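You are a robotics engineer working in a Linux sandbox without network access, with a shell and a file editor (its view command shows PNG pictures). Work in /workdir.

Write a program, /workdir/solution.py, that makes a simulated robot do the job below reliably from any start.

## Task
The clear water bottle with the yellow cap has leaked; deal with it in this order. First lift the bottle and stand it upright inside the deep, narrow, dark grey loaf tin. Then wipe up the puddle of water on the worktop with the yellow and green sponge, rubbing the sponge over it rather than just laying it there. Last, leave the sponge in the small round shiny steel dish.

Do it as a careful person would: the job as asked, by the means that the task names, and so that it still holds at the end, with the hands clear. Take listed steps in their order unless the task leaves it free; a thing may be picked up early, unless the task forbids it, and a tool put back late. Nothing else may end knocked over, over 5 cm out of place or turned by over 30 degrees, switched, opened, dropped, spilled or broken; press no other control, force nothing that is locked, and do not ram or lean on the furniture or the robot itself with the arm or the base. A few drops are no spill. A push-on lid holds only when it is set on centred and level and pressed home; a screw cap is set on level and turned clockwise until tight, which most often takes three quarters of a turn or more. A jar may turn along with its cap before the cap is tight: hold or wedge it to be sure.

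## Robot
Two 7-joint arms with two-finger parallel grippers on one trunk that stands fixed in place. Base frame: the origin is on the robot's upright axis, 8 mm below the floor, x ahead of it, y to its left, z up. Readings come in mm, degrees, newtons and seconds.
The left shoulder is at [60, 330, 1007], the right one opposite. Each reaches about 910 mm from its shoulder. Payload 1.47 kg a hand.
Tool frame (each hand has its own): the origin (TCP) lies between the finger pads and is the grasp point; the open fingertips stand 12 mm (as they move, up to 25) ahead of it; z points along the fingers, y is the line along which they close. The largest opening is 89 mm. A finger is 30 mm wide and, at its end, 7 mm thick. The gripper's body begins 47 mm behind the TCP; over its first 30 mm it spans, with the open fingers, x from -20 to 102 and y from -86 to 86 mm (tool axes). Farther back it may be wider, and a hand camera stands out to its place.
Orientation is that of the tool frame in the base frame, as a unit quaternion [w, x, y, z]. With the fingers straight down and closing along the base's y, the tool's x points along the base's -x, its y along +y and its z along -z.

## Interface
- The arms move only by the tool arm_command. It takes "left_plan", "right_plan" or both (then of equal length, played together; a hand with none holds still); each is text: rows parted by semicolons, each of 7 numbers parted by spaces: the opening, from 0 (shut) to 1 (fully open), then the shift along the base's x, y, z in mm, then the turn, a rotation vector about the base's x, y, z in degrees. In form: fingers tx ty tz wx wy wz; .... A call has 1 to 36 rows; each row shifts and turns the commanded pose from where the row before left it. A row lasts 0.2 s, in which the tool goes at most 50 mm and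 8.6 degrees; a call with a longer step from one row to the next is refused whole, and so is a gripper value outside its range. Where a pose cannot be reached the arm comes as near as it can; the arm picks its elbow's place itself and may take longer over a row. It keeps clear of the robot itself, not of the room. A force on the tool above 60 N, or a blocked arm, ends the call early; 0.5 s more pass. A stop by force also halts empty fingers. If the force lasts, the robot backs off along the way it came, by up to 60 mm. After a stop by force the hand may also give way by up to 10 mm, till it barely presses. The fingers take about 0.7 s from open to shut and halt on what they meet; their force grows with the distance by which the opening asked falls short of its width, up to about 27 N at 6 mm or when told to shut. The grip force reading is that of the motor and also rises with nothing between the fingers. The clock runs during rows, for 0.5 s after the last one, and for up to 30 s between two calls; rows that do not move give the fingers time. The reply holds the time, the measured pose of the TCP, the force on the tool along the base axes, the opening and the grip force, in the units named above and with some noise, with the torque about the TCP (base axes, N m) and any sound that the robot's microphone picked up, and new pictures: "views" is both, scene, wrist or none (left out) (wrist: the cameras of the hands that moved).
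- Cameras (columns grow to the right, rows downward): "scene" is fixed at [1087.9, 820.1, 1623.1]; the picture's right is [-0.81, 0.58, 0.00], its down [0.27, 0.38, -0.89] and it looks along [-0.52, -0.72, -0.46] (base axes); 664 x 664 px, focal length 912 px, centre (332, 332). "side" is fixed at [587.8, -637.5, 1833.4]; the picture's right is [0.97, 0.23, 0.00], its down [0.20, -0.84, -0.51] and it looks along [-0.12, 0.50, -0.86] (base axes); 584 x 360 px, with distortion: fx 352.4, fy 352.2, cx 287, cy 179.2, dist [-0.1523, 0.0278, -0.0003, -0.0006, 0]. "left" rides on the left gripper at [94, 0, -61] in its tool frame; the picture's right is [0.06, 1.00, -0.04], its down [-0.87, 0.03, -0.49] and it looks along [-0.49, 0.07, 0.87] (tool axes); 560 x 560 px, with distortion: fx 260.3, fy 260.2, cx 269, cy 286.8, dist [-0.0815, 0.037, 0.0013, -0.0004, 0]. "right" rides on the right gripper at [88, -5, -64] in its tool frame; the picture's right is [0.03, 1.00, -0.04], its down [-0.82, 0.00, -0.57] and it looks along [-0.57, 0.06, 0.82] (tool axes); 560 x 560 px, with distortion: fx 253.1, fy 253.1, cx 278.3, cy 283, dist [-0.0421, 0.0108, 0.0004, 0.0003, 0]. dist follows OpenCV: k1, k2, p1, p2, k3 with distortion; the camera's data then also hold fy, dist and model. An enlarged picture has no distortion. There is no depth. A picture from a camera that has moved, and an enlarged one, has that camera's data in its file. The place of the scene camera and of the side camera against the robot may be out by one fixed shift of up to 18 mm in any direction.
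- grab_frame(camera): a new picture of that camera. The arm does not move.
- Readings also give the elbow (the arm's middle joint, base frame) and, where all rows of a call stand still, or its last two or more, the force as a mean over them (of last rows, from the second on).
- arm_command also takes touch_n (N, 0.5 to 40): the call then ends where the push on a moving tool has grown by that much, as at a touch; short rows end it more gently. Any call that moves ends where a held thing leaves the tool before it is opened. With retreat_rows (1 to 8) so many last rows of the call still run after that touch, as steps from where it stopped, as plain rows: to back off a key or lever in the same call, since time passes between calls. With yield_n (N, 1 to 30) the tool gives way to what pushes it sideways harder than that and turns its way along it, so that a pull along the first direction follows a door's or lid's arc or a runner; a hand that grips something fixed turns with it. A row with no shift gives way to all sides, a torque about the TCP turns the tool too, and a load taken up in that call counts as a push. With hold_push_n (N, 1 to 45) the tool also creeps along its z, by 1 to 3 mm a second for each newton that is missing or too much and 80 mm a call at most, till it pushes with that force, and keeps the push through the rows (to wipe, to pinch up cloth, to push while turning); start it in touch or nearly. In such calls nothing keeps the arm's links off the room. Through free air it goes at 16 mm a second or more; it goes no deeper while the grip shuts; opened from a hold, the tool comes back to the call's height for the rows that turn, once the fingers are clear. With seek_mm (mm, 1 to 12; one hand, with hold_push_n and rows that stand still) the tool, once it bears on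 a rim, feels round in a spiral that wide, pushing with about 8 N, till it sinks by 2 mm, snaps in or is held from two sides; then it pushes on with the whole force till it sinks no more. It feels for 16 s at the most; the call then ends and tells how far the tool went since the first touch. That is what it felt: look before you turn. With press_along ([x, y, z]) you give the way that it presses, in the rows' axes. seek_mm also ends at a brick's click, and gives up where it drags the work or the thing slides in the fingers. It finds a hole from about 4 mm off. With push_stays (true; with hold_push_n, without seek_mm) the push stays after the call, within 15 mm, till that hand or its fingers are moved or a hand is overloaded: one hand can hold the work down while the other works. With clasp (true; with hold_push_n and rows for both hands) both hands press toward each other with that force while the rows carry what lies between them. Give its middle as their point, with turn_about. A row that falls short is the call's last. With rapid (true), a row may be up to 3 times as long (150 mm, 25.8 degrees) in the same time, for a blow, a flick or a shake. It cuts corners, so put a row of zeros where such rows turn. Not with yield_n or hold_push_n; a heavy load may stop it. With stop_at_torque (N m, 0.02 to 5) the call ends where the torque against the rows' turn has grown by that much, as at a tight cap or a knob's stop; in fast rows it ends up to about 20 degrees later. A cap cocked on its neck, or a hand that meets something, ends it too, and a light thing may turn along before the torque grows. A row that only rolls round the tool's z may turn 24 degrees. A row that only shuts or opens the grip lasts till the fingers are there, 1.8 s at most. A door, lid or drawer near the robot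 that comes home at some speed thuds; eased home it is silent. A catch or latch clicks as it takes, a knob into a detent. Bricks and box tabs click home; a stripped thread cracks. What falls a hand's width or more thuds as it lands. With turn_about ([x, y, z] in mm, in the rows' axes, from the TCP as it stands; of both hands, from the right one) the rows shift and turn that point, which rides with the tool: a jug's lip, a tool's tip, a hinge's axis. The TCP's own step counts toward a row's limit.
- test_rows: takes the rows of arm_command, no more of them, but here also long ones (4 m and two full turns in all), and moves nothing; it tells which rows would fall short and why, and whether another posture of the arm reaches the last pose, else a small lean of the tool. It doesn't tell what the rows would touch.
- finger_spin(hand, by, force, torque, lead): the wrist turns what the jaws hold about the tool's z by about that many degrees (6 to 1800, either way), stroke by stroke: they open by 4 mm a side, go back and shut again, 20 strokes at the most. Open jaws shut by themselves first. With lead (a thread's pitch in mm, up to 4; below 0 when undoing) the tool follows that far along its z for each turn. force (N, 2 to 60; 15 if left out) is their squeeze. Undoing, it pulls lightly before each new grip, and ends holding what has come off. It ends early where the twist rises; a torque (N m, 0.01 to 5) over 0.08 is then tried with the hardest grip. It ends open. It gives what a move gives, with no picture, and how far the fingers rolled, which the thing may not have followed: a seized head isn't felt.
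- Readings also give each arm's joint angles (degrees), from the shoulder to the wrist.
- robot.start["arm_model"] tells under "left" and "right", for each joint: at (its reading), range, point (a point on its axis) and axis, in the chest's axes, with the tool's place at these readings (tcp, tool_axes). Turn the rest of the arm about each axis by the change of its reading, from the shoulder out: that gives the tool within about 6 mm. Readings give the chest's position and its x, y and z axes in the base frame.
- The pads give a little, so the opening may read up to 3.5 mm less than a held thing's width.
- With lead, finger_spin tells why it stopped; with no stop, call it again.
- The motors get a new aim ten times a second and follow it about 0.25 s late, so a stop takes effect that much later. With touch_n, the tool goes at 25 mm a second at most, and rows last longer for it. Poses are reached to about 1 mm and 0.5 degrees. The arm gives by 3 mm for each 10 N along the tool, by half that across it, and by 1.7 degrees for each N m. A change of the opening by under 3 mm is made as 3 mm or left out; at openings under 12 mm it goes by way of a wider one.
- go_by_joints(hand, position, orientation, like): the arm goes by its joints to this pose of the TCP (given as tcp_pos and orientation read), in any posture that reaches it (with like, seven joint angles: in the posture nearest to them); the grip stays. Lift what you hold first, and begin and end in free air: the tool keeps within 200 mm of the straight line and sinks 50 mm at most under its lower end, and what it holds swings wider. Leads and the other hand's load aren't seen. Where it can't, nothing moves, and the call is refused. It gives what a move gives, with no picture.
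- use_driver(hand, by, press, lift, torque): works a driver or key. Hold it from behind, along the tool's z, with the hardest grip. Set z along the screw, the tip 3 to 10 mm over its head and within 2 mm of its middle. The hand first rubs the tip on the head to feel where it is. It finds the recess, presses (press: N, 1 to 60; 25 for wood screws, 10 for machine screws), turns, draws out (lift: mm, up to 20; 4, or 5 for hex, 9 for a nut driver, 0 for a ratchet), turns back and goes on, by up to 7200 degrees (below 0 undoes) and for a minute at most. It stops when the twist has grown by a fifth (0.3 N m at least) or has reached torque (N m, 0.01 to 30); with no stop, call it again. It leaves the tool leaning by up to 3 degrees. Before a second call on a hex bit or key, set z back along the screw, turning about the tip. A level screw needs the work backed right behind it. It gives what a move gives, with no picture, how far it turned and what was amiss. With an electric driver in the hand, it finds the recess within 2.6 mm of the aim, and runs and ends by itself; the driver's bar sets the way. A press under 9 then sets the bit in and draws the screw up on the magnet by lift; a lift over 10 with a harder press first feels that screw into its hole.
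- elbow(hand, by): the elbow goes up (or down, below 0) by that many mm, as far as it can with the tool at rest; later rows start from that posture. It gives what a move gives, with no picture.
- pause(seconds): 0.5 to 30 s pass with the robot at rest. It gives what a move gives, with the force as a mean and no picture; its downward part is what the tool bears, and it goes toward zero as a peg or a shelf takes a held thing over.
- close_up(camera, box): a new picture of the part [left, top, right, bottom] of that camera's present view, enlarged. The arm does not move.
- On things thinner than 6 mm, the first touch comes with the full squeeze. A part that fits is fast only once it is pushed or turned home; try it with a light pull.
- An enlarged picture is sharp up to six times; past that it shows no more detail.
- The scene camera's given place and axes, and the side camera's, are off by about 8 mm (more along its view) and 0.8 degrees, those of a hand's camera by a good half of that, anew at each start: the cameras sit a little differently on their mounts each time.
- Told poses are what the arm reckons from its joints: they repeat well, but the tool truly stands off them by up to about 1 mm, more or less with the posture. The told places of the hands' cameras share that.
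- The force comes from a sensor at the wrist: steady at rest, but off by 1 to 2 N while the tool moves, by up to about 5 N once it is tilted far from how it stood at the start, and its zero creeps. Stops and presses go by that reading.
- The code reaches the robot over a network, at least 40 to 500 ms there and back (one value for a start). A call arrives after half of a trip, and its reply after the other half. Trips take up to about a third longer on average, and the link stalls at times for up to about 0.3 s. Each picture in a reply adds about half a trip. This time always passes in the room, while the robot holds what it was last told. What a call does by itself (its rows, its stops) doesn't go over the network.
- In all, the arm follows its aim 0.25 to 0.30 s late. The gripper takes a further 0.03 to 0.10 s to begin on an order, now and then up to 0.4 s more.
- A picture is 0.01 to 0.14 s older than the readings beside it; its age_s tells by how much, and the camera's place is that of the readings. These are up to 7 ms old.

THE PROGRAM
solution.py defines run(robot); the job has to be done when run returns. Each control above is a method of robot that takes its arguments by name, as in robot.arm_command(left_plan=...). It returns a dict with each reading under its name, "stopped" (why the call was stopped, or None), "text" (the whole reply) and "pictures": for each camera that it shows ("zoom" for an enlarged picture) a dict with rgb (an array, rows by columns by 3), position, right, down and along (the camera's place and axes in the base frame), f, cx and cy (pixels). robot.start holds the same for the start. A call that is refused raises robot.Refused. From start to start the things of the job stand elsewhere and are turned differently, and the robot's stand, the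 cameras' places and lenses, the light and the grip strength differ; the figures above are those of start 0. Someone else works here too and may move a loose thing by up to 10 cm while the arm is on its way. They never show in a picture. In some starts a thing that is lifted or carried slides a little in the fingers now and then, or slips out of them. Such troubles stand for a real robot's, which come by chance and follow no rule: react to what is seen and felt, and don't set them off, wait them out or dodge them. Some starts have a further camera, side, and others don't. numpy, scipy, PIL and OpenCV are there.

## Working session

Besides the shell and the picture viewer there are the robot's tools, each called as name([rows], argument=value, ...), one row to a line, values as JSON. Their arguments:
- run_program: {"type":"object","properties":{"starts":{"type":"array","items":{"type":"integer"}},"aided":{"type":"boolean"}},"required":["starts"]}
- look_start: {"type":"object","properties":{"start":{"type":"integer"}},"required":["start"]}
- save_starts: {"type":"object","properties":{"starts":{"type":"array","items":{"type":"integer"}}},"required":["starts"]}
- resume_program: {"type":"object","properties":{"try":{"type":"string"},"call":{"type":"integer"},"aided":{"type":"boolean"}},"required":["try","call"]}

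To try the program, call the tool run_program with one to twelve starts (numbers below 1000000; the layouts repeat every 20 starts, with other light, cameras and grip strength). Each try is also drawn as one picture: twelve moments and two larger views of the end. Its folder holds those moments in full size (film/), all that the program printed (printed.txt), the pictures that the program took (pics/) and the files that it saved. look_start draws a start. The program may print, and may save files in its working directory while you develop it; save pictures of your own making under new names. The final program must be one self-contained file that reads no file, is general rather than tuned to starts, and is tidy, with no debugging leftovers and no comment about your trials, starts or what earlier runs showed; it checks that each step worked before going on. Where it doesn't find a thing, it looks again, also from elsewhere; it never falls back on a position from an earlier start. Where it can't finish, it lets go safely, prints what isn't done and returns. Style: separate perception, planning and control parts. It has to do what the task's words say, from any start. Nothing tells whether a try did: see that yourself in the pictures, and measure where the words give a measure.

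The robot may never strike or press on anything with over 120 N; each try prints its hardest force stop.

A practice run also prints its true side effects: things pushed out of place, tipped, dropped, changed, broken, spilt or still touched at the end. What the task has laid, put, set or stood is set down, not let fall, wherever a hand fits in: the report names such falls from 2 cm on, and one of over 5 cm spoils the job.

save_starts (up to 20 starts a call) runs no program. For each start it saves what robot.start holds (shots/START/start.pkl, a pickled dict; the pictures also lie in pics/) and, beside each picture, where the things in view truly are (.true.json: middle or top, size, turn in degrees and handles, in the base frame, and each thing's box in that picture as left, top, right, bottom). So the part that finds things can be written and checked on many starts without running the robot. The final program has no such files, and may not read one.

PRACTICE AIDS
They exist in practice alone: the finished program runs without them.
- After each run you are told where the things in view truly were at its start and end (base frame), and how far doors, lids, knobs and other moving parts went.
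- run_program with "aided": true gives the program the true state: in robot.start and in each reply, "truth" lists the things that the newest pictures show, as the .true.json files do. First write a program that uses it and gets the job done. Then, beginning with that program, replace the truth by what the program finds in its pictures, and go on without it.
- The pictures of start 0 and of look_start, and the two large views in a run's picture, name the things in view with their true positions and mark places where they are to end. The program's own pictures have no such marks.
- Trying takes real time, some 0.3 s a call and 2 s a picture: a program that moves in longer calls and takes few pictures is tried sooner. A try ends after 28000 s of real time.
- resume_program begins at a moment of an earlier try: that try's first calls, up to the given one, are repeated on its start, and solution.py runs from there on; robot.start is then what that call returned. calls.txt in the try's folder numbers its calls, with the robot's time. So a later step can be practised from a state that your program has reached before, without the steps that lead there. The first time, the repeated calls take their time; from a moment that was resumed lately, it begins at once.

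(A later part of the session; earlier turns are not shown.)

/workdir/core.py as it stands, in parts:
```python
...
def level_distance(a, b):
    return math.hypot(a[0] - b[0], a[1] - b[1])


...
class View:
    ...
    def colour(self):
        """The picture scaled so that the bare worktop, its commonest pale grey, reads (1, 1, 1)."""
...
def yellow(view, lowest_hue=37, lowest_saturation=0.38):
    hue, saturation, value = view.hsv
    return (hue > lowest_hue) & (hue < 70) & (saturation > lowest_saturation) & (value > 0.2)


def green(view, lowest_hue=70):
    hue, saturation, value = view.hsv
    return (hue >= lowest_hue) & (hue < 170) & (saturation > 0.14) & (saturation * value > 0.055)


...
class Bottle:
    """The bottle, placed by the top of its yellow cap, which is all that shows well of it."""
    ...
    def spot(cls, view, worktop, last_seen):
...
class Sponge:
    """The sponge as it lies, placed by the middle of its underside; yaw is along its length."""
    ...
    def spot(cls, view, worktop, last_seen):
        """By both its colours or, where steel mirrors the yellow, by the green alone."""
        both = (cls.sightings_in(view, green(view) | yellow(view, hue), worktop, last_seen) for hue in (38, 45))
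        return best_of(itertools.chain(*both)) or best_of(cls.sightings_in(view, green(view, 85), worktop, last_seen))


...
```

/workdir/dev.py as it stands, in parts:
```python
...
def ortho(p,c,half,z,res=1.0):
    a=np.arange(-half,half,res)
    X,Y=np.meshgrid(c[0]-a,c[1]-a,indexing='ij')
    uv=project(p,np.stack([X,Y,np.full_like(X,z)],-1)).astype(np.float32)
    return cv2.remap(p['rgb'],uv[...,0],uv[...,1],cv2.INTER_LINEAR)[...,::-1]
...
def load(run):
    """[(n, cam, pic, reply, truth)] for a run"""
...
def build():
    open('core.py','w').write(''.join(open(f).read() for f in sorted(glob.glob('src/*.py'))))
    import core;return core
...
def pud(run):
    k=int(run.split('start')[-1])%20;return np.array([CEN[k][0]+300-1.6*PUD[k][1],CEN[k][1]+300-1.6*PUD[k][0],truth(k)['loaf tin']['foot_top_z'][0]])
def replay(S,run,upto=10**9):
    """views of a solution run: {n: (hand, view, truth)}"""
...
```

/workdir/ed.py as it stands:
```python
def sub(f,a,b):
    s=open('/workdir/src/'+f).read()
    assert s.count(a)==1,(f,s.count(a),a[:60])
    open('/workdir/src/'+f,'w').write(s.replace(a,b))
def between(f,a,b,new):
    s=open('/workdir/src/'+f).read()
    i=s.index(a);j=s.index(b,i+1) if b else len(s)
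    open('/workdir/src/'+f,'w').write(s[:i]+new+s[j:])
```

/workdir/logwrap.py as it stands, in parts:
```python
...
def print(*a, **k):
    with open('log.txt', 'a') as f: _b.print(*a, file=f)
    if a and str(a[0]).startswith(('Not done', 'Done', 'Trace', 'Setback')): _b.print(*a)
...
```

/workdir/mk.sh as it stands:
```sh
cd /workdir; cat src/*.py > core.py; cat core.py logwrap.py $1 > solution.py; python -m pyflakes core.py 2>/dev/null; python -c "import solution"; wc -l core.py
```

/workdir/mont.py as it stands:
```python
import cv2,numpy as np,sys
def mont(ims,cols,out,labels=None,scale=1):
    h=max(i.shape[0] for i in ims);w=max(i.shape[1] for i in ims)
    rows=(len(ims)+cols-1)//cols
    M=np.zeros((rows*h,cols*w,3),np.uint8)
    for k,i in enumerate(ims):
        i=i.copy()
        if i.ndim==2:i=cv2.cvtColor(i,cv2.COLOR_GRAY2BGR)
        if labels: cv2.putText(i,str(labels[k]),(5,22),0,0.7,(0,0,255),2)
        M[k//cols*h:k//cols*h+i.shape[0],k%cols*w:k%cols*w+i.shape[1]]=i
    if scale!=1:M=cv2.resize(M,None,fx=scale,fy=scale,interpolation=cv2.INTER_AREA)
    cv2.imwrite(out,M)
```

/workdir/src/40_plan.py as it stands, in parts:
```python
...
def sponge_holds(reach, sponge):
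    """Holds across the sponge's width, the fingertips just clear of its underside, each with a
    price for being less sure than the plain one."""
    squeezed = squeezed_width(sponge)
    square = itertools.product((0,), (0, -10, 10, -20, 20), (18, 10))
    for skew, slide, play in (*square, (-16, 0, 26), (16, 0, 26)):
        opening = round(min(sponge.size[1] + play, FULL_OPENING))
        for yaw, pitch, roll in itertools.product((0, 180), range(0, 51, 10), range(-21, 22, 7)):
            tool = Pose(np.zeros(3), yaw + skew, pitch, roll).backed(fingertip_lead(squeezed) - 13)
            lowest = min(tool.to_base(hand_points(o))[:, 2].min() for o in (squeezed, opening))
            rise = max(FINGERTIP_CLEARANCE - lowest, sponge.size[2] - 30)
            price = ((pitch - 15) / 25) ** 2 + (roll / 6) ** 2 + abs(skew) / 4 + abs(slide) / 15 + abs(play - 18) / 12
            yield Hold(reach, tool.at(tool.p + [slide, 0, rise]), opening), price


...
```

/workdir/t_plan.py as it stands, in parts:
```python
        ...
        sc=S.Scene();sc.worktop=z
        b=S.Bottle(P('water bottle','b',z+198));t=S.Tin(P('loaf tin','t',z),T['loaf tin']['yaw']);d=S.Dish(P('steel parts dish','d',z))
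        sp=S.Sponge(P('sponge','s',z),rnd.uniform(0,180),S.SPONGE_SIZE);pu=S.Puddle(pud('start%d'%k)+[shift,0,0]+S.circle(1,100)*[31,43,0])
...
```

```bash
cd /workdir && f(){ grep -v "grab_frame" runs/$1/log.txt | sed -e 's/ J [-0-9 ]*/ /' | cut -c1-150; }; f 012_start74 | awk '/triangulate Sponge/{c++} c>=2' | head -48; echo; f 012_start65 | grep -B10 -A6 "Setback"; echo;  f 012_start72 | awk '/triangulate Sponge/{c++} c>=2' | grep -v hold_push
```

```text
    triangulate Sponge True [589.9 181.5 907. ] 126.21 [0. 0.] [93.52 63.41 31.94] merit 0.032
# 42 103.4 l [551.2, 174.2, 1033.1] ypr -54 10 21 F [0.0, 0.3, 0.1] o 82.0 0.0 
# 43 104.6 l [554.6, 175.4, 1023.6] ypr -54 10 21 F [0.3, 0.4, 0.3] o 82.0 0.1 
# 44 108.8 l [585.2, 181.1, 949.8] ypr -54 10 21 F [0.1, 0.2, 0.3] o 82.0 0.0 touch_n 
    Sponge shows_in True
# 46 110.7 l [585.0, 180.8, 950.6] ypr -54 10 21 F [-0.2, 0.0, 1.5] o 43.2 2.8 
#    -> sponge [602.0, 186.0, 923.0] None None
# 47 112.3 l [584.7, 180.1, 965.1] ypr -54 10 21 F [0.2, 0.3, 0.0] o 42.8 2.0 
#    -> sponge [603.0, 187.0, 936.0] None None
# 48 116.3 l [551.8, 174.7, 1042.9] ypr -54 10 21 F [0.0, 0.1, -0.1] o 42.8 2.0 
#    -> sponge [570.0, 181.0, 1014.0] None None
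# 49 118.2 l [491.4, 129.7, 1042.1] ypr -26 10 6 F [0.1, 0.2, -0.2] o 42.0 0.1 stopped in row 6 (left hand): the held thing left the tool; the command
#    -> sponge [540.0, 148.0, 923.0] None None
Setback: it slipped out of the fingers
# 50 119.8 l [491.5, 129.9, 1042.2] ypr -26 10 6 F [0.2, 0.2, 0.0] o 82.0 0.0 
# 51 122.1 l [491.6, 129.3, 1092.0] ypr -26 10 6 F [-0.1, 0.4, -0.1] o 82.0 0.0 
# 52 123.5 l [491.7, 129.5, 1092.1] ypr -26 10 6 F [0.0, 0.3, 0.0] o 88.8 0.1 
# 53 125.5 l [399.1, 166.3, 1103.9] ypr -26 20 -0 F [0.1, 0.0, 0.1] o 88.8 0.2 
    relocate Sponge True [539.  148.7 907.3] 113.04 [0. 0.] [93.   63.13 31.98] merit 0.031
# 55 129.0 l [483.1, 116.8, 1119.6] ypr 29 10 -0 F [-0.4, 0.1, -0.4] o 88.8 0.0 
    triangulate Sponge True [539.  148.4 907.2] 113.29 [0. 0.] [93.16 63.26 31.94] merit 0.032
# 57 135.2 l [495.0, 150.8, 1042.7] ypr -67 10 21 F [0.3, -0.3, 0.2] o 88.8 0.1 
# 58 136.4 l [499.6, 150.4, 1033.4] ypr -67 10 21 F [0.0, -0.1, 0.3] o 88.8 0.1 
    triangulate Sponge True [539.7 148.3 906.6] 113.27 [0. 0.] [93.77 62.99 31.9 ] merit 0.031
# 60 138.6 l [499.7, 150.1, 1032.9] ypr -67 10 21 F [0.0, 0.1, 0.3] o 80.9 0.0 
# 61 139.8 l [504.1, 150.0, 1023.0] ypr -67 10 21 F [0.3, -0.1, 0.2] o 80.9 0.1 
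# 62 144.0 l [535.4, 148.4, 950.1] ypr -67 10 21 F [0.1, -0.1, 0.4] o 80.9 0.1 touch_n 
    Sponge shows_in True
# 64 145.9 l [534.9, 148.1, 950.3] ypr -67 10 21 F [-0.4, -0.6, 1.8] o 43.2 3.3 
#    -> sponge [552.0, 150.0, 923.0] None None
# 65 147.6 l [535.5, 148.9, 964.8] ypr -67 10 21 F [-0.1, -0.2, 0.1] o 42.4 0.2 
#    -> sponge [555.0, 155.0, 932.0] None None
Setback: it slipped out of the fingers
# 66 149.2 l [535.6, 148.9, 964.9] ypr -67 10 21 F [-0.1, -0.1, 0.3] o 81.2 0.0 
#    -> sponge [555.0, 158.0, 923.0] None None
# 67 151.4 l [535.4, 148.5, 1014.8] ypr -67 10 21 F [0.3, -0.1, 0.1] o 81.2 0.0 
# 68 152.8 l [535.5, 148.5, 1014.6] ypr -67 10 21 F [0.3, -0.1, 0.0] o 88.8 0.1 
# 69 154.1 l [523.1, 149.0, 1042.2] ypr -67 10 21 F [0.3, 0.0, -0.2] o 88.8 0.1 
# 70 156.9 l [445.9, 184.4, 1104.6] ypr -21 20 0 F [0.2, 0.0, 0.0] o 88.8 0.2 
    relocate Sponge True [554.  158.8 907.6] 112.12 [0. 0.] [93.32 63.56 32.  ] merit 0.031
# 72 160.3 l [531.6, 145.1, 1127.5] ypr 31 -0 -0 F [-0.4, 0.0, -0.4] o 88.8 0.0 
    triangulate Sponge True [554.1 158.7 907.2] 112.11 [0. 0.] [93.3  63.75 32.01] merit 0.031
# 74 168.3 l [510.7, 161.9, 1042.6] ypr -68 10 21 F [0.0, 0.0, -0.1] o 88.8 0.1 
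# 75 169.5 l [514.2, 161.4, 1031.5] ypr -68 10 21 F [0.1, -0.3, 0.2] o 88.8 0.1 
    triangulate Sponge True [554.7 158.4 906.8] 112.22 [0. 0.] [93.71 63.38 31.92] merit 0.031
# 77 171.8 l [514.1, 161.2, 1032.0] ypr -68 10 21 F [0.1, -0.2, 0.3] o 82.0 0.1 
# 78 172.9 l [519.0, 161.4, 1023.3] ypr -68 10 21 F [-0.1, 0.1, 0.1] o 82.0 0.0 
# 79 177.2 l [551.2, 158.5, 950.1] ypr -68 10 21 F [0.2, 0.0, 0.3] o 82.0 0.0 touch_n 

# 10 37.5 r [466.4, -379.9, 1235.1] ypr -7 20 -0 F [0.0, -0.2, 0.0] o 88.9 0.1 
    relocate Bottle True [ 558.9 -402.8 1110.1] 0.0 [0. 0.] 1.0 merit 0.052
# 12 40.8 r [440.0, -385.7, 1178.7] ypr -8 40 0 F [-0.7, 0.7, -0.5] o 88.9 0.1 
    triangulate Bottle True [ 559.1 -403.1 1109.3] 0.0 [0. 0.] 1.02 merit 0.041
# 14 44.2 r [542.9, -398.8, 1164.5] ypr -15 15 -0 F [-0.4, -0.2, 0.1] o 88.9 0.0 
    triangulate Bottle True [ 559.2 -402.8 1108. ] 0.0 [0. 0.] 1.02 merit 0.046
# 16 46.7 r [547.9, -399.9, 1143.6] ypr -15 15 0 F [-0.3, 0.0, 0.1] o 88.9 0.0 
# 17 49.6 r [558.8, -403.0, 1099.6] ypr -15 15 -0 F [-0.3, -0.2, 0.4] o 88.9 0.1 touch_n 
# 19 52.3 r [558.9, -402.9, 1100.0] ypr -15 15 -0 F [-0.1, 0.1, 0.3] o 29.5 25.1 
# 20 54.2 r [558.9, -403.3, 1170.2] ypr -15 15 0 F [0.1, 0.0, -0.2] o 0.0 19.1 stopped in row 6 (right hand): the held thing left the tool; the comman
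Setback: it slipped out of the fingers
# 21 56.1 r [558.8, -403.3, 1170.3] ypr -15 15 0 F [0.0, -0.1, -0.3] o 88.9 0.2 
# 22 58.3 r [558.6, -403.0, 1220.1] ypr -15 15 0 F [0.1, 0.0, -0.1] o 88.9 0.1 
# 23 62.1 r [361.7, -167.1, 1182.7] ypr 28 20 -0 F [-0.3, -0.2, -0.3] o 88.6 0.1 
    relocate Tin True [ 457.1 -116.3  914. ] 18.0 0.99 merit 0.158
# 25 66.0 r [471.9, -391.3, 1214.2] ypr -8 20 0 F [-0.2, -0.3, 0.0] o 88.6 0.1 
    relocate Bottle True [ 558.8 -402.5 1106.8] 0.0 [0. 0.] 1.0 merit 0.055

    triangulate Sponge True [762.5  75.5 918.6] 14.53 [0. 0.] [92.3  62.71 31.61] merit 0.029
# 42 101.2 l [722.7, 88.8, 1041.9] ypr 15 20 -14 F [-0.1, 0.2, 0.4] o 80.8 0.2 
# 43 102.3 l [727.0, 87.9, 1032.8] ypr 14 20 -14 F [-0.1, 0.0, 0.6] o 80.8 0.2 
# 44 106.5 l [758.3, 77.1, 960.0] ypr 14 20 -14 F [0.2, 0.2, 0.4] o 80.8 0.0 touch_n 
    Sponge shows_in True
# 46 108.4 l [758.2, 78.0, 962.8] ypr 14 20 -14 F [-0.4, 1.0, 3.0] o 42.0 5.0 
#    -> sponge [765.0, 70.0, 936.0] None None
# 47 110.0 l [758.0, 76.8, 975.0] ypr 14 20 -14 F [0.6, 0.0, -0.1] o 41.2 3.4 
#    -> sponge [765.0, 68.0, 944.0] None None
# 48 114.5 l [724.1, 88.8, 1053.9] ypr 14 20 -14 F [0.0, 0.1, 0.2] o 41.2 3.6 
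#    -> sponge [731.0, 79.0, 1022.0] None None
# 49 118.3 l [548.7, 78.4, 1052.9] ypr -75 20 -0 F [0.1, -0.4, 0.4] o 41.2 2.7 
#    -> sponge [547.0, 74.0, 1019.0] None None
# 50 119.9 l [551.7, 65.6, 1016.4] ypr -75 20 0 F [0.6, -0.3, 0.3] o 41.2 3.1 
#    -> sponge [551.0, 61.0, 983.0] None None
    Dish shows_in True
    Scene stands Dish True
    Tin shows_in True
    Scene stands Tin True
# 52 123.3 l [555.9, 50.0, 972.5] ypr -75 20 0 F [0.2, 0.5, 1.5] o 41.6 3.8 touch_n 
#    -> sponge [555.0, 45.0, 941.0] None None
# 53 125.0 l [557.4, 49.6, 967.2] ypr -75 20 -0 F [0.4, 0.7, 3.5] o 41.6 4.5 touch_n stopped in row 5 (left hand): the force on the tool changed by as
#    -> sponge [556.0, 45.0, 938.0] None None
#    -> sponge [567.0, 39.0, 938.0] None None
#    -> sponge [547.0, 68.0, 937.0] None None
#    -> sponge [569.0, 60.0, 937.0] None None
#    -> sponge [546.0, 44.0, 936.0] None None
#    -> sponge [561.0, 39.0, 937.0] None None
#    -> sponge [541.0, 55.0, 937.0] None None
#    -> sponge [573.0, 38.0, 936.0] None None
#    -> sponge [545.0, 69.0, 937.0] None None
#    -> sponge [566.0, 49.0, 937.0] None None
#    -> sponge [570.0, 49.0, 936.0] None None
#    -> sponge [544.0, 65.0, 937.0] None None
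#    -> sponge [552.0, 41.0, 936.0] None None
# 66 217.9 l [555.2, 46.2, 976.0] ypr -75 20 -0 F [0.2, 0.7, 0.3] o 41.2 3.4 
#    -> sponge [554.0, 41.0, 943.0] None None
# 67 220.0 l [548.6, 72.8, 1053.8] ypr -75 20 -0 F [0.1, -0.2, -0.3] o 41.2 3.0 
#    -> sponge [547.0, 68.0, 1020.0] None None
# 68 222.6 l [435.0, 112.8, 1089.1] ypr -30 20 -0 F [-0.3, -0.2, 0.1] o 41.2 3.1 
#    -> sponge [438.0, 108.0, 1055.0] None None
    Puddle wet_share 0.0
# 70 225.9 l [378.2, 286.7, 1071.0] ypr -7 20 -0 F [0.0, 0.0, 0.3] o 41.2 3.4 
#    -> sponge [382.0, 283.0, 1037.0] None None
    relocate Dish True [513.6 268.3 918.5] 0.0 1.0 merit 0.194
# 72 229.1 l [494.6, 268.0, 1053.8] ypr -0 20 -0 F [0.0, 0.2, 0.0] o 41.2 3.4 
#    -> sponge [499.0, 265.0, 1020.0] None None
# 73 230.7 l [510.0, 268.7, 1011.4] ypr 0 20 -0 F [-0.1, 0.1, 0.4] o 41.2 2.3 
#    -> sponge [515.0, 266.0, 977.0] None None
    Dish shows_in True
    Scene stands Dish True
# 75 235.1 l [510.2, 269.3, 973.2] ypr 0 20 -0 F [-0.2, 0.9, 2.8] o 41.6 4.2 touch_n stopped in row 16 (left hand): the force on the tool changed by a
#    -> sponge [515.0, 266.0, 943.0] None None
    Dish shows_in True
# 77 237.1 l [509.8, 268.9, 971.8] ypr 0 20 -0 F [-0.1, 0.2, 0.0] o 80.4 0.1 
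#    -> sponge [514.0, 278.0, 941.0] None None
# 78 239.3 l [509.6, 268.9, 1022.4] ypr 0 20 -0 F [-0.2, 0.2, 0.3] o 80.4 0.0 
#    -> sponge [512.0, 282.0, 943.0] None None
# 79 240.6 l [498.1, 269.1, 1052.6] ypr 0 20 -0 F [0.2, 0.0, 0.3] o 80.4 0.1 
# 80 242.6 l [414.1, 281.5, 1094.2] ypr -8 20 0 F [0.2, 0.2, 0.2] o 80.4 0.1 
    relocate Sponge True [504.1 277.9 930.4] 10.14 [0. 0.] [102.8   67.56  32.32] merit 0.003
    Dish shows_in True
# 82 246.2 l [319.9, 480.5, 1267.7] ypr 30 -0 0 F [0.2, 0.4, 0.0] o 80.8 0.0 
# 83 250.0 r [445.0, -136.9, 1218.3] ypr 26 20 0 F [0.2, -0.5, 0.2] o 88.8 0.0 
    relocate Bottle True [ 525.8  -96.3 1113.4] 0.0 [0. 0.] 1.0 merit 0.049
    relocate Tin True [524.4 -97.6 918.5] 172.0 0.98 merit 0.183
# 85 255.1 r [319.4, -480.5, 1266.7] ypr -30 -0 0 F [0.5, 0.1, 0.4] o 88.8 0.1 
Done.
```

```bash
cd /workdir && export OMP_NUM_THREADS=1 OPENBLAS_NUM_THREADS=1 && python - <<'E'
from ed import *
sub('40_plan.py','(-16, 0, 26), (16, 0, 26)','(-18, 0, 26), (18, 0, 26)')
sub('40_plan.py','range(-21, 22, 7)','(0, -6, 6, -12, 12)')
sub('40_plan.py','(roll / 6) ** 2 + abs(skew) / 4','(roll / 5) ** 2 + abs(skew) / 9')
E
cat > t_yel.py <<'E'
from dev import *
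S=build();ims=[]
for run in ('012_start61','012_start66','012_start69','012_start77'):
    V=replay(S,'runs/'+run,48);k=0
    for n,(h,v,T) in V.items():
        if 'sponge' not in T or v.load is not None: continue
        z=T['loaf tin']['foot_top_z'][0] if 'loaf tin' in T else 914
        s=S.Sponge.spot(v,z,None)
        if not s or S.level_distance(s.thing.place,T['sponge']['centre'])>15: continue
        m=cv2.fillPoly(np.zeros(v.rgb.shape[:2],np.uint8),[s.outline],1)>0
        g=m&S.green(v,80);y=m&S.yellow(v)&~g
        rgb=v.rgb.astype(float);white=np.median(v.rgb[v.bare],0)/np.median(v.colour[v.bare],0)
        cy=np.array([1.1,.95,.25])*white;cg=np.median(rgb[g],0)
        rgb[m&~y]=cy*(rgb[m&~y].mean(1,keepdims=True)/cg.mean())**.3;rgb[y]=cg*.7
        w=S.copy.copy(v);[w.__dict__.pop(a,None) for a in('colour','hsv')];w.rgb=rgb.clip(0,255).astype(np.uint8)
        s2=S.Sponge.spot(w,z,None);b=S.Bottle.spot(w,z,None)
        print(run[-2:],n,round(s.merit,3),s2 and (round(s2.merit,3),s2.thing.place-s.thing.place),b and (round(b.merit,3),round(S.level_distance(b.thing.place,T['water bottle']['centre']))))
E
python t_yel.py
```

```text
61 left 0.021 (np.float64(0.021), array([0. , 0.1, 0.1])) None
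61 36 0.028 (np.float64(0.015), array([-0. ,  0.1,  0.1])) (np.float64(0.045), 2)
61 42 0.032 (np.float64(0.019), array([-0.3, -0.2,  0.6])) None
61 45 0.03 (np.float64(0.018), array([0., 0., 0.])) None
61 48 0.028 (np.float64(0.018), array([-0.4, -0.1,  0.4])) None
66 left 0.029 (np.float64(0.028), array([-0.1,  0.1,  0.1])) None
66 3 0.029 (np.float64(0.028), array([ 0., -0.,  0.])) (np.float64(0.036), 22)
66 7 0.029 (np.float64(0.017), array([-0. ,  0.2,  0.1])) None
66 33 0.03 (np.float64(0.018), array([-0.,  0.,  0.])) None
66 37 0.032 (np.float64(0.019), array([0. , 0.1, 0.2])) None
66 39 0.03 (np.float64(0.018), array([-0.,  0., -0.])) None
66 42 0.032 (np.float64(0.019), array([0.1, 0.1, 0.2])) None
69 left 0.022 (np.float64(0.021), array([-0.6,  0.2,  0.2])) None
69 3 0.029 (np.float64(0.028), array([-0.1,  0. ,  0.1])) (np.float64(0.048), 5)
69 37 0.031 (np.float64(0.018), array([0. , 0.1, 0.2])) None
69 39 0.03 (np.float64(0.029), array([-0. ,  0.1,  0. ])) None
69 42 0.031 (np.float64(0.018), array([-0. ,  0.2,  0.6])) None
77 left 0.01 (np.float64(0.009), array([ 1. ,  0.1, -0.1])) None
77 6 0.025 (np.float64(0.011), array([-0. ,  0.3,  0.1])) None
77 32 0.028 (np.float64(0.016), array([-0. ,  0.1,  0.1])) None
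77 37 0.03 (np.float64(0.017), array([0.1, 0.2, 0.3])) None
77 39 0.029 (np.float64(0.018), array([-0. ,  0. ,  0.3])) None
77 42 0.031 (np.float64(0.018), array([0.2, 0.1, 0.4])) None
77 45 0.032 (np.float64(0.019), array([0.3, 0.1, 0.4])) None
```

```bash
cd /workdir && export OMP_NUM_THREADS=1 OPENBLAS_NUM_THREADS=1 && sh mk.sh && cp core.py solution.py
```

```text
1548 core.py
```

run_program(starts=[104,107,108,110,111,113,115,116,118,119])

```text
start 104: the program ran to its end; ended at 413 s after 117 calls; force stops 0; side effects: none; picture: runs/013_start104/film.png
truly, at the start (base frame, mm): water bottle middle [698.0, 146.0, 1019.0], turned 158.0 degrees; loaf tin middle [479.0, 294.0, 954.0], turned -121.0 degrees; sponge middle [523.0, 689.0, 937.0]; steel parts dish middle [124.0, 634.0, 937.0], turned -116.0 degrees; cross screwdriver middle [516.0, 564.0, 936.0], turned 14.0 degrees; enamel broiler pan middle [313.0, 818.0, 932.0], turned -40.0 degrees; spare battery pack middle [654.0, 782.0, 986.0], turned -48.0 degrees; black test probe middle [705.0, 554.0, 929.0], turned -108.0 degrees; spare pack release button middle [616.0, 823.0, 979.0], turned to -0.0 degrees (shut 0.0, open 14.0)
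truly, at the end (base frame, mm): water bottle middle [483.0, 294.0, 1019.0], turned 173.0 degrees; loaf tin middle [479.0, 294.0, 954.0], turned -121.0 degrees; sponge middle [123.0, 635.0, 941.0]; steel parts dish middle [124.0, 634.0, 937.0], turned -116.0 degrees; lid middle [483.0, 294.0, 1110.0], turned 173.0 degrees; cross screwdriver middle [537.0, 585.0, 936.0], turned 40.0 degrees
truly, parts that move: spare pack release button turns from 0 (shut) to 14 (open) degrees: -0 at the start, -0 to -0 on the way, -0 at the end; multimeter dial turns from 0 (shut) to 120 (open) degrees: 0 at the start, 0 to 0 on the way, 0 at the end; tool drawer slides from 0 (shut) to 400 (open) mm: 0 at the start, 0 to 0 on the way, 0 at the end; spares drawer slides from 0 (shut) to 400 (open) mm: 0 at the start, 0 to 0 on the way, 0 at the end
Done.

start 107: the program ran to its end; ended at 262 s after 87 calls; force stops 0; side effects: none; picture: runs/013_start107/film.png
truly, at the start (base frame, mm): water bottle middle [435.0, -446.0, 1015.0], turned 117.0 degrees; loaf tin middle [514.0, -90.0, 951.0], turned 8.0 degrees; sponge middle [750.0, 140.0, 935.0]; steel parts dish middle [478.0, 337.0, 934.0], turned -29.0 degrees; lid middle [435.0, -446.0, 1105.0], turned 117.0 degrees; baking tray middle [517.0, -391.0, 927.0], turned -89.0 degrees; oven temperature sensor middle [678.0, -156.0, 924.0], turned -88.0 degrees
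truly, at the end (base frame, mm): water bottle middle [515.0, -88.0, 1015.0], turned 161.0 degrees; loaf tin middle [514.0, -90.0, 951.0], turned 8.0 degrees; sponge middle [478.0, 337.0, 939.0]; steel parts dish middle [478.0, 337.0, 934.0], turned -29.0 degrees; baking tray middle [517.0, -391.0, 927.0], turned -89.0 degrees
truly, parts that move: multimeter dial turns from 0 (shut) to 120 (open) degrees: 0 at the start, 0 to 0 on the way, 0 at the end; spare pack release button turns from 0 (shut) to 14 (open) degrees: -0 at the start, -0 to -0 on the way, -0 at the end
Done.

start 108: the program ran to its end; ended at 284 s after 101 calls; force stops 0; side effects: none; picture: runs/013_start108/film.png
truly, at the start (base frame, mm): water bottle middle [59.0, -648.0, 1007.0], turned 0.0 degrees; loaf tin middle [331.0, -436.0, 940.0], turned -20.0 degrees; sponge middle [706.0, -430.0, 921.0]; steel parts dish middle [514.0, -123.0, 921.0], turned 35.0 degrees; lid middle [59.0, -648.0, 1103.0], turned 0.0 degrees; baking tray middle [130.0, -687.0, 914.0], turned -128.0 degrees; browned thermal fuse middle [227.0, -833.0, 911.0], turned -129.0 degrees; new thermal fuse middle [307.0, -749.0, 911.0], turned -107.0 degrees; right terminal screw middle [274.0, -919.0, 928.0], turned -136.0 degrees; middle terminal screw middle [299.0, -895.0, 928.0], turned -136.0 degrees; left terminal screw middle [324.0, -870.0, 928.0], turned -136.0 degrees; range terminal block middle [299.0, -895.0, 917.0], turned -136.0 degrees
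truly, at the end (base frame, mm): water bottle middle [329.0, -435.0, 1007.0], turned 75.0 degrees; loaf tin middle [331.0, -436.0, 940.0], turned -20.0 degrees; sponge middle [511.0, -123.0, 925.0]; steel parts dish middle [514.0, -123.0, 921.0], turned 35.0 degrees; lid middle [329.0, -435.0, 1103.0], turned 75.0 degrees; oven temperature sensor middle [420.0, -579.0, 911.0], turned -140.0 degrees; cross screwdriver middle [564.0, -427.0, 921.0], turned -74.0 degrees; new thermal fuse middle [307.0, -749.0, 911.0], turned -107.0 degrees
truly, parts that move: multimeter dial turns from 0 (shut) to 120 (open) degrees: 0 at the start, 0 to 0 on the way, 0 at the end; spare pack release button turns from 0 (shut) to 14 (open) degrees: -0 at the start, -0 to -0 on the way, -0 at the end; spares drawer slides from 0 (shut) to 400 (open) mm: 0 at the start, 0 to 0 on the way, 0 at the end
Done.

start 110: the program ran to its end; ended at 300 s after 94 calls; force stops 0; side effects: none; picture: runs/013_start110/film.png
truly, at the start (base frame, mm): water bottle middle [455.0, -399.0, 1013.0], turned -142.0 degrees; loaf tin middle [526.0, -179.0, 947.0], turned -8.0 degrees; sponge middle [820.0, 45.0, 930.0]; steel parts dish middle [446.0, 151.0, 930.0], turned -163.0 degrees; lid middle [455.0, -399.0, 1104.0], turned -142.0 degrees; baking tray middle [499.0, -482.0, 923.0], turned -92.0 degrees
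truly, at the end (base frame, mm): water bottle middle [528.0, -177.0, 1012.0], turned -114.0 degrees; loaf tin middle [526.0, -179.0, 947.0], turned -8.0 degrees; sponge middle [449.0, 149.0, 934.0]; steel parts dish middle [446.0, 151.0, 930.0], turned -163.0 degrees; baking tray middle [499.0, -482.0, 923.0], turned -92.0 degrees; lid middle [528.0, -177.0, 1104.0], turned -114.0 degrees
truly, parts that move: multimeter dial turns from 0 (shut) to 120 (open) degrees: 0 at the start, 0 to 0 on the way, 0 at the end; spare pack release button turns from 0 (shut) to 14 (open) degrees: -0 at the start, -0 to -0 on the way, -0 at the end
Done.

start 111: the program ran to its end; ended at 283 s after 87 calls; force stops 0; side effects: none; picture: runs/013_start111/film.png
truly, at the start (base frame, mm): water bottle middle [538.0, -449.0, 1006.0], turned 149.0 degrees; loaf tin middle [498.0, -100.0, 943.0], turned -6.0 degrees; sponge middle [778.0, 121.0, 927.0]; steel parts dish middle [565.0, 374.0, 926.0], turned -81.0 degrees; lid middle [538.0, -449.0, 1095.0], turned 149.0 degrees
truly, at the end (base frame, mm): water bottle middle [498.0, -98.0, 1006.0], turned -171.0 degrees; loaf tin middle [498.0, -100.0, 943.0], turned -6.0 degrees; sponge middle [565.0, 373.0, 931.0]; steel parts dish middle [565.0, 374.0, 926.0], turned -81.0 degrees; baking tray middle [482.0, -431.0, 919.0], turned -95.0 degrees
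truly, parts that move: multimeter dial turns from 0 (shut) to 120 (open) degrees: 0 at the start, 0 to 0 on the way, 0 at the end; spare pack release button turns from 0 (shut) to 14 (open) degrees: -0 at the start, -0 to -0 on the way, -0 at the end
Done.

start 113: the program ran to its end; ended at 295 s after 87 calls; force stops 0; side effects: none; picture: runs/013_start113/film.png
truly, at the start (base frame, mm): water bottle middle [572.0, -371.0, 1016.0], turned -160.0 degrees; loaf tin middle [526.0, -173.0, 953.0], turned -12.0 degrees; sponge middle [730.0, 80.0, 937.0]; steel parts dish middle [585.0, 226.0, 936.0], turned 82.0 degrees; lid middle [572.0, -371.0, 1105.0], turned -160.0 degrees; baking tray middle [495.0, -459.0, 929.0], turned -96.0 degrees
truly, at the end (base frame, mm): water bottle middle [530.0, -172.0, 1016.0], turned -145.0 degrees; loaf tin middle [526.0, -173.0, 953.0], turned -12.0 degrees; sponge middle [584.0, 228.0, 941.0]; steel parts dish middle [585.0, 226.0, 936.0], turned 82.0 degrees; baking tray middle [495.0, -459.0, 929.0], turned -96.0 degrees; lid middle [530.0, -172.0, 1105.0], turned -145.0 degrees
truly, parts that move: multimeter dial turns from 0 (shut) to 120 (open) degrees: 0 at the start, 0 to 0 on the way, 0 at the end; spare pack release button turns from 0 (shut) to 14 (open) degrees: -0 at the start, -0 to -0 on the way, -0 at the end
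Done.

start 115: the program ran to its end; ended at 290 s after 100 calls; force stops 0; side effects: none; picture: runs/013_start115/film.png
truly, at the start (base frame, mm): water bottle middle [605.0, -454.0, 1018.0], turned -167.0 degrees; loaf tin middle [548.0, -81.0, 952.0], turned -12.0 degrees; sponge middle [686.0, 188.0, 934.0]; steel parts dish middle [449.0, 315.0, 933.0], turned 73.0 degrees
truly, at the end (base frame, mm): water bottle middle [549.0, -81.0, 1018.0], turned -123.0 degrees; loaf tin middle [548.0, -81.0, 952.0], turned -12.0 degrees; sponge middle [447.0, 316.0, 938.0]; steel parts dish middle [449.0, 315.0, 933.0], turned 73.0 degrees; baking tray middle [587.0, -382.0, 926.0], turned -85.0 degrees
truly, parts that move: multimeter dial turns from 0 (shut) to 120 (open) degrees: 0 at the start, 0 to 0 on the way, 0 at the end
Done.

start 116: the program ran to its end; ended at 249 s after 83 calls; force stops 0; side effects: none; picture: runs/013_start116/film.png
truly, at the start (base frame, mm): water bottle middle [569.0, -353.0, 1004.0], turned 93.0 degrees; loaf tin middle [487.0, -12.0, 939.0], turned 6.0 degrees; sponge middle [688.0, 225.0, 922.0]; steel parts dish middle [497.0, 474.0, 922.0], turned -68.0 degrees; lid middle [569.0, -353.0, 1095.0], turned 93.0 degrees; oven temperature sensor middle [676.0, -129.0, 912.0], turned -87.0 degrees; baking tray middle [532.0, -359.0, 915.0], turned -87.0 degrees
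truly, at the end (base frame, mm): water bottle middle [488.0, -9.0, 1004.0], turned 127.0 degrees; loaf tin middle [487.0, -12.0, 939.0], turned 6.0 degrees; sponge middle [496.0, 474.0, 926.0]; steel parts dish middle [497.0, 474.0, 922.0], turned -68.0 degrees; baking tray middle [532.0, -359.0, 915.0], turned -87.0 degrees
truly, parts that move: multimeter dial turns from 0 (shut) to 120 (open) degrees: 0 at the start, 0 to 0 on the way, 0 at the end
Done.

start 118: the program ran to its end; ended at 308 s after 89 calls; force stops 0; side effects: none; picture: runs/013_start118/film.png
truly, at the start (base frame, mm): water bottle middle [560.0, -341.0, 1007.0], turned 121.0 degrees; loaf tin middle [483.0, -100.0, 941.0], turned 161.0 degrees; sponge middle [691.0, 158.0, 924.0]; steel parts dish middle [518.0, 351.0, 924.0], turned -15.0 degrees; lid middle [560.0, -341.0, 1099.0], turned 121.0 degrees
truly, at the end (base frame, mm): water bottle middle [482.0, -99.0, 1006.0], turned 151.0 degrees; loaf tin middle [483.0, -100.0, 941.0], turned 161.0 degrees; sponge middle [517.0, 351.0, 928.0]; steel parts dish middle [518.0, 351.0, 924.0], turned -15.0 degrees; baking tray middle [510.0, -431.0, 917.0], turned -91.0 degrees; lid middle [482.0, -99.0, 1098.0], turned 151.0 degrees
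truly, parts that move: multimeter dial turns from 0 (shut) to 120 (open) degrees: 0 at the start, 0 to 0 on the way, 0 at the end; spare pack release button turns from 0 (shut) to 14 (open) degrees: -0 at the start, -0 to -0 on the way, -0 at the end
Done.

start 119: the program ran to its end; ended at 283 s after 97 calls; force stops 0; side effects: none; picture: runs/013_start119/film.png
truly, at the start (base frame, mm): water bottle middle [381.0, -476.0, 1015.0], turned -11.0 degrees; loaf tin middle [481.0, -181.0, 949.0], turned 169.0 degrees; sponge middle [695.0, 34.0, 931.0]; steel parts dish middle [507.0, 223.0, 931.0], turned -61.0 degrees; lid middle [380.0, -476.0, 1108.0], turned -11.0 degrees
truly, at the end (base frame, mm): water bottle middle [484.0, -174.0, 1015.0], turned 34.0 degrees; loaf tin middle [481.0, -181.0, 949.0], turned 169.0 degrees; sponge middle [506.0, 225.0, 935.0]; steel parts dish middle [507.0, 223.0, 931.0], turned -61.0 degrees; baking tray middle [468.0, -509.0, 925.0], turned -97.0 degrees; lid middle [484.0, -174.0, 1107.0], turned 34.0 degrees
truly, parts that move: spares drawer slides from 0 (shut) to 400 (open) mm: 0 at the start, 0 to 0 on the way, 0 at the end
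Done.
```

View /workdir/runs/013_start104/film.png

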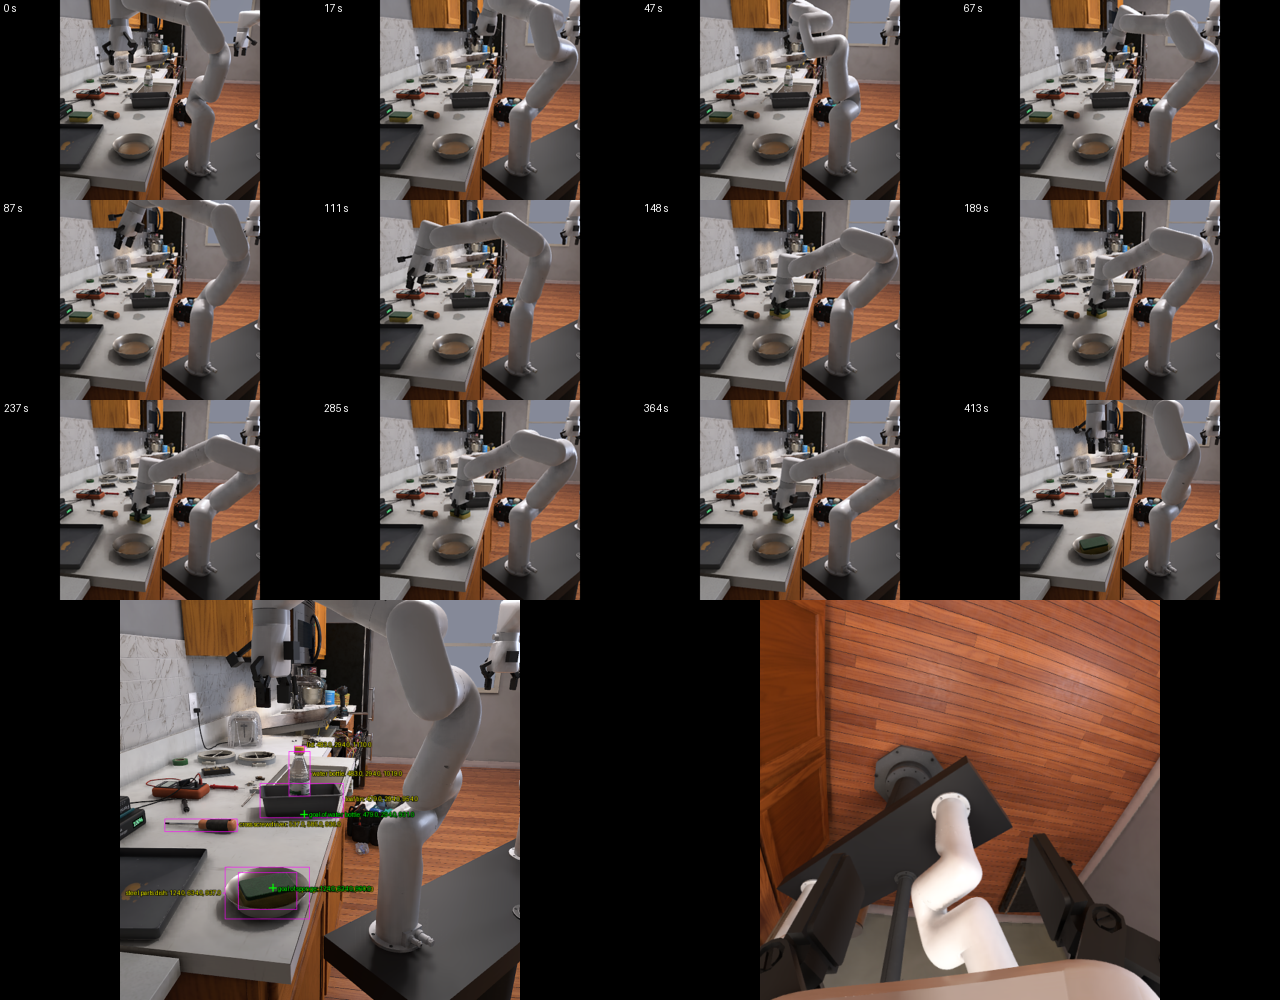

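```bash
cd /workdir && ls runs/013_start104 runs/013_start104/pics | head -80 | tr '\n' ' '; echo; cut -c1-150 runs/013_start104/calls.txt | sed -n 1,6p; grep -n "grab" runs/013_start104/calls.txt | cut -c1-60; cat runs/013_start104/pics/$(ls runs/013_start104/pics | grep json | tail -1)
```

```text
runs/013_start104: calls.txt film film.png pics printed.txt solution.py  runs/013_start104/pics: 000_left.json 000_left.png 000_right.json 000_right.png 000_scene.json 000_scene.png 000_side.json 000_side.png 005_right.json 005_right.png 009_left.json 009_left.png 012_left.json 012_left.png 016_right.json 016_right.png 020_left.json 020_left.png 023_left.json 023_left.png 025_left.json 025_left.png 028_left.json 028_left.png 032_left.json 032_left.png 035_left.json 035_left.png 038_left.json 038_left.png 041_left.json 041_left.png 046_left.json 046_left.png 048_left.json 048_left.png 051_left.json 051_left.png 054_right.json 054_right.png 057_right.json 057_right.png 061_left.json 061_left.png 063_left.json 063_left.png 066_left.json 066_left.png 069_left.json 069_left.png 073_left.json 073_left.png 078_left.json 078_left.png 085_left.json 085_left.png 134_left.json 134_left.png 137_left.json 137_left.png 140_left.json 140_left.png 142_left.json 142_left.png 148_left.json 148_left.png 150_left.json 150_left.png 
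1 5.3 s arm_command
2 11.0 s arm_command
3 11.2 s grab_frame
4 14.7 s arm_command
5 17.4 s arm_command
6 17.6 s grab_frame
3:3 11.2 s grab_frame
6:6 17.6 s grab_frame
8:8 24.4 s grab_frame
11:11 34.2 s grab_frame
14:14 43.0 s grab_frame
16:16 47.1 s grab_frame
18:18 50.2 s grab_frame
20:20 53.5 s grab_frame
23:23 58.6 s grab_frame
26:26 63.2 s grab_frame
28:28 67.2 s grab_frame
30:30 74.9 s grab_frame
34:34 81.4 s grab_frame
36:36 84.8 s grab_frame
38:38 87.4 s grab_frame
41:41 92.0 s grab_frame
43:43 96.4 s grab_frame
46:46 103.2 s grab_frame
48:48 106.6 s grab_frame
50:50 110.9 s grab_frame
53:53 116.4 s grab_frame
56:56 124.3 s grab_frame
60:60 131.3 s grab_frame
66:66 144.9 s grab_frame
101:101 383.1 s grab_frame
103:103 386.4 s grab_frame
106:106 390.7 s grab_frame
108:108 395.3 s grab_frame
113:113 404.3 s grab_frame
115:115 408.8 s grab_frame
{"position": [453.3, 291.5, 1303.3], "right": [-0.1024, -0.9938, 0.0442], "down": [-0.9851, 0.1074, 0.1343], "along": [-0.1383, -0.0298, -0.99], "f": 294.6, "cx": 296.8, "cy": 277.9, "fy": 294.4, "dist": [-0.0166, -0.0012, -0.0017, 0.0005, 0], "model": "radial", "age_s": 0.084}
```

```bash
cd /workdir && rm -f v/a.png && python - <<'E'
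from dev import *
fs=['063','069','073','078','085','134']
mont([cv2.imread(f'runs/013_start104/pics/{f}_left.png') for f in fs],3,'v/a.png',fs)
E
```

```text
(no output)
```

View /workdir/v/a.png

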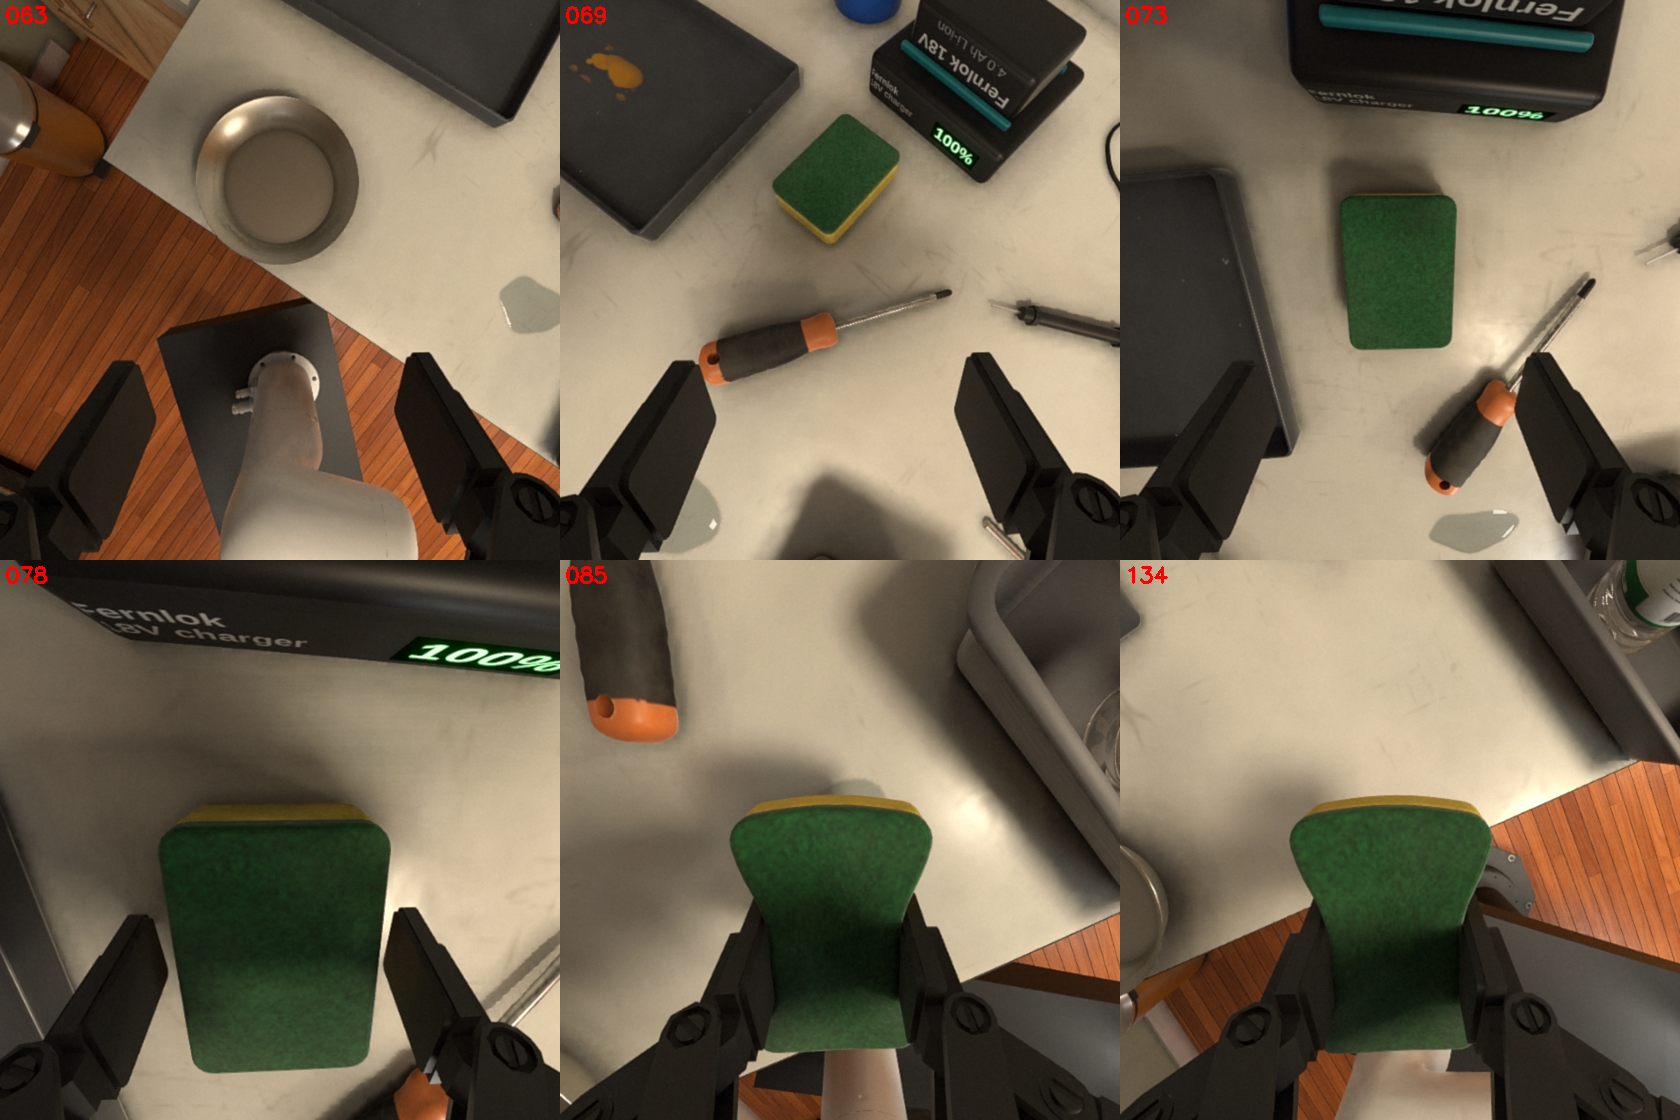

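```bash
cd /workdir && rm -f v/a.png && python - <<'E'
from dev import *
fs=['000','012','051','061','066','069','073','085','134','137','148','150'];ims=[]
for f in fs:
    p=json.load(open(f'runs/013_start104/pics/{f}_left.json'));p['rgb']=cv2.imread(f'runs/013_start104/pics/{f}_left.png')[...,::-1].copy()
    im=ortho(p,(440,540),200,930).copy()
    for (x,y,a),c in (((516,564,14),(0,255,0)),((537,585,40),(0,0,255))):
        d=110*np.array([np.cos(np.radians(a)),np.sin(np.radians(a))])
        P=[(int(540+200-(y+s*d[1])),int(440+200-(x+s*d[0]))) for s in(-1,1)];cv2.line(im,*P,c,1)
    ims.append(im)
mont(ims,4,'v/a.png',fs)
E
sed -n 66,102p runs/013_start104/calls.txt | tr '\n' ';' | sed 's/arm_command//g'
```

```text
66 144.9 s grab_frame;67 148.3 s ;68 149.8 s ;69 157.8 s ;70 165.7 s ;71 173.6 s ;72 181.6 s ;73 189.5 s ;74 197.4 s ;75 205.3 s ;76 213.2 s ;77 221.2 s ;78 229.1 s ;79 237.0 s ;80 244.9 s ;81 252.9 s ;82 260.8 s ;83 268.7 s ;84 276.7 s ;85 284.6 s ;86 292.5 s ;87 300.4 s ;88 308.4 s ;89 316.3 s ;90 324.2 s ;91 332.1 s ;92 340.1 s ;93 348.0 s ;94 355.9 s ;95 363.8 s ;96 371.8 s ;97 376.9 s ;98 378.4 s ;99 380.6 s ;100 382.9 s ;101 383.1 s grab_frame;102 386.2 s ;
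```

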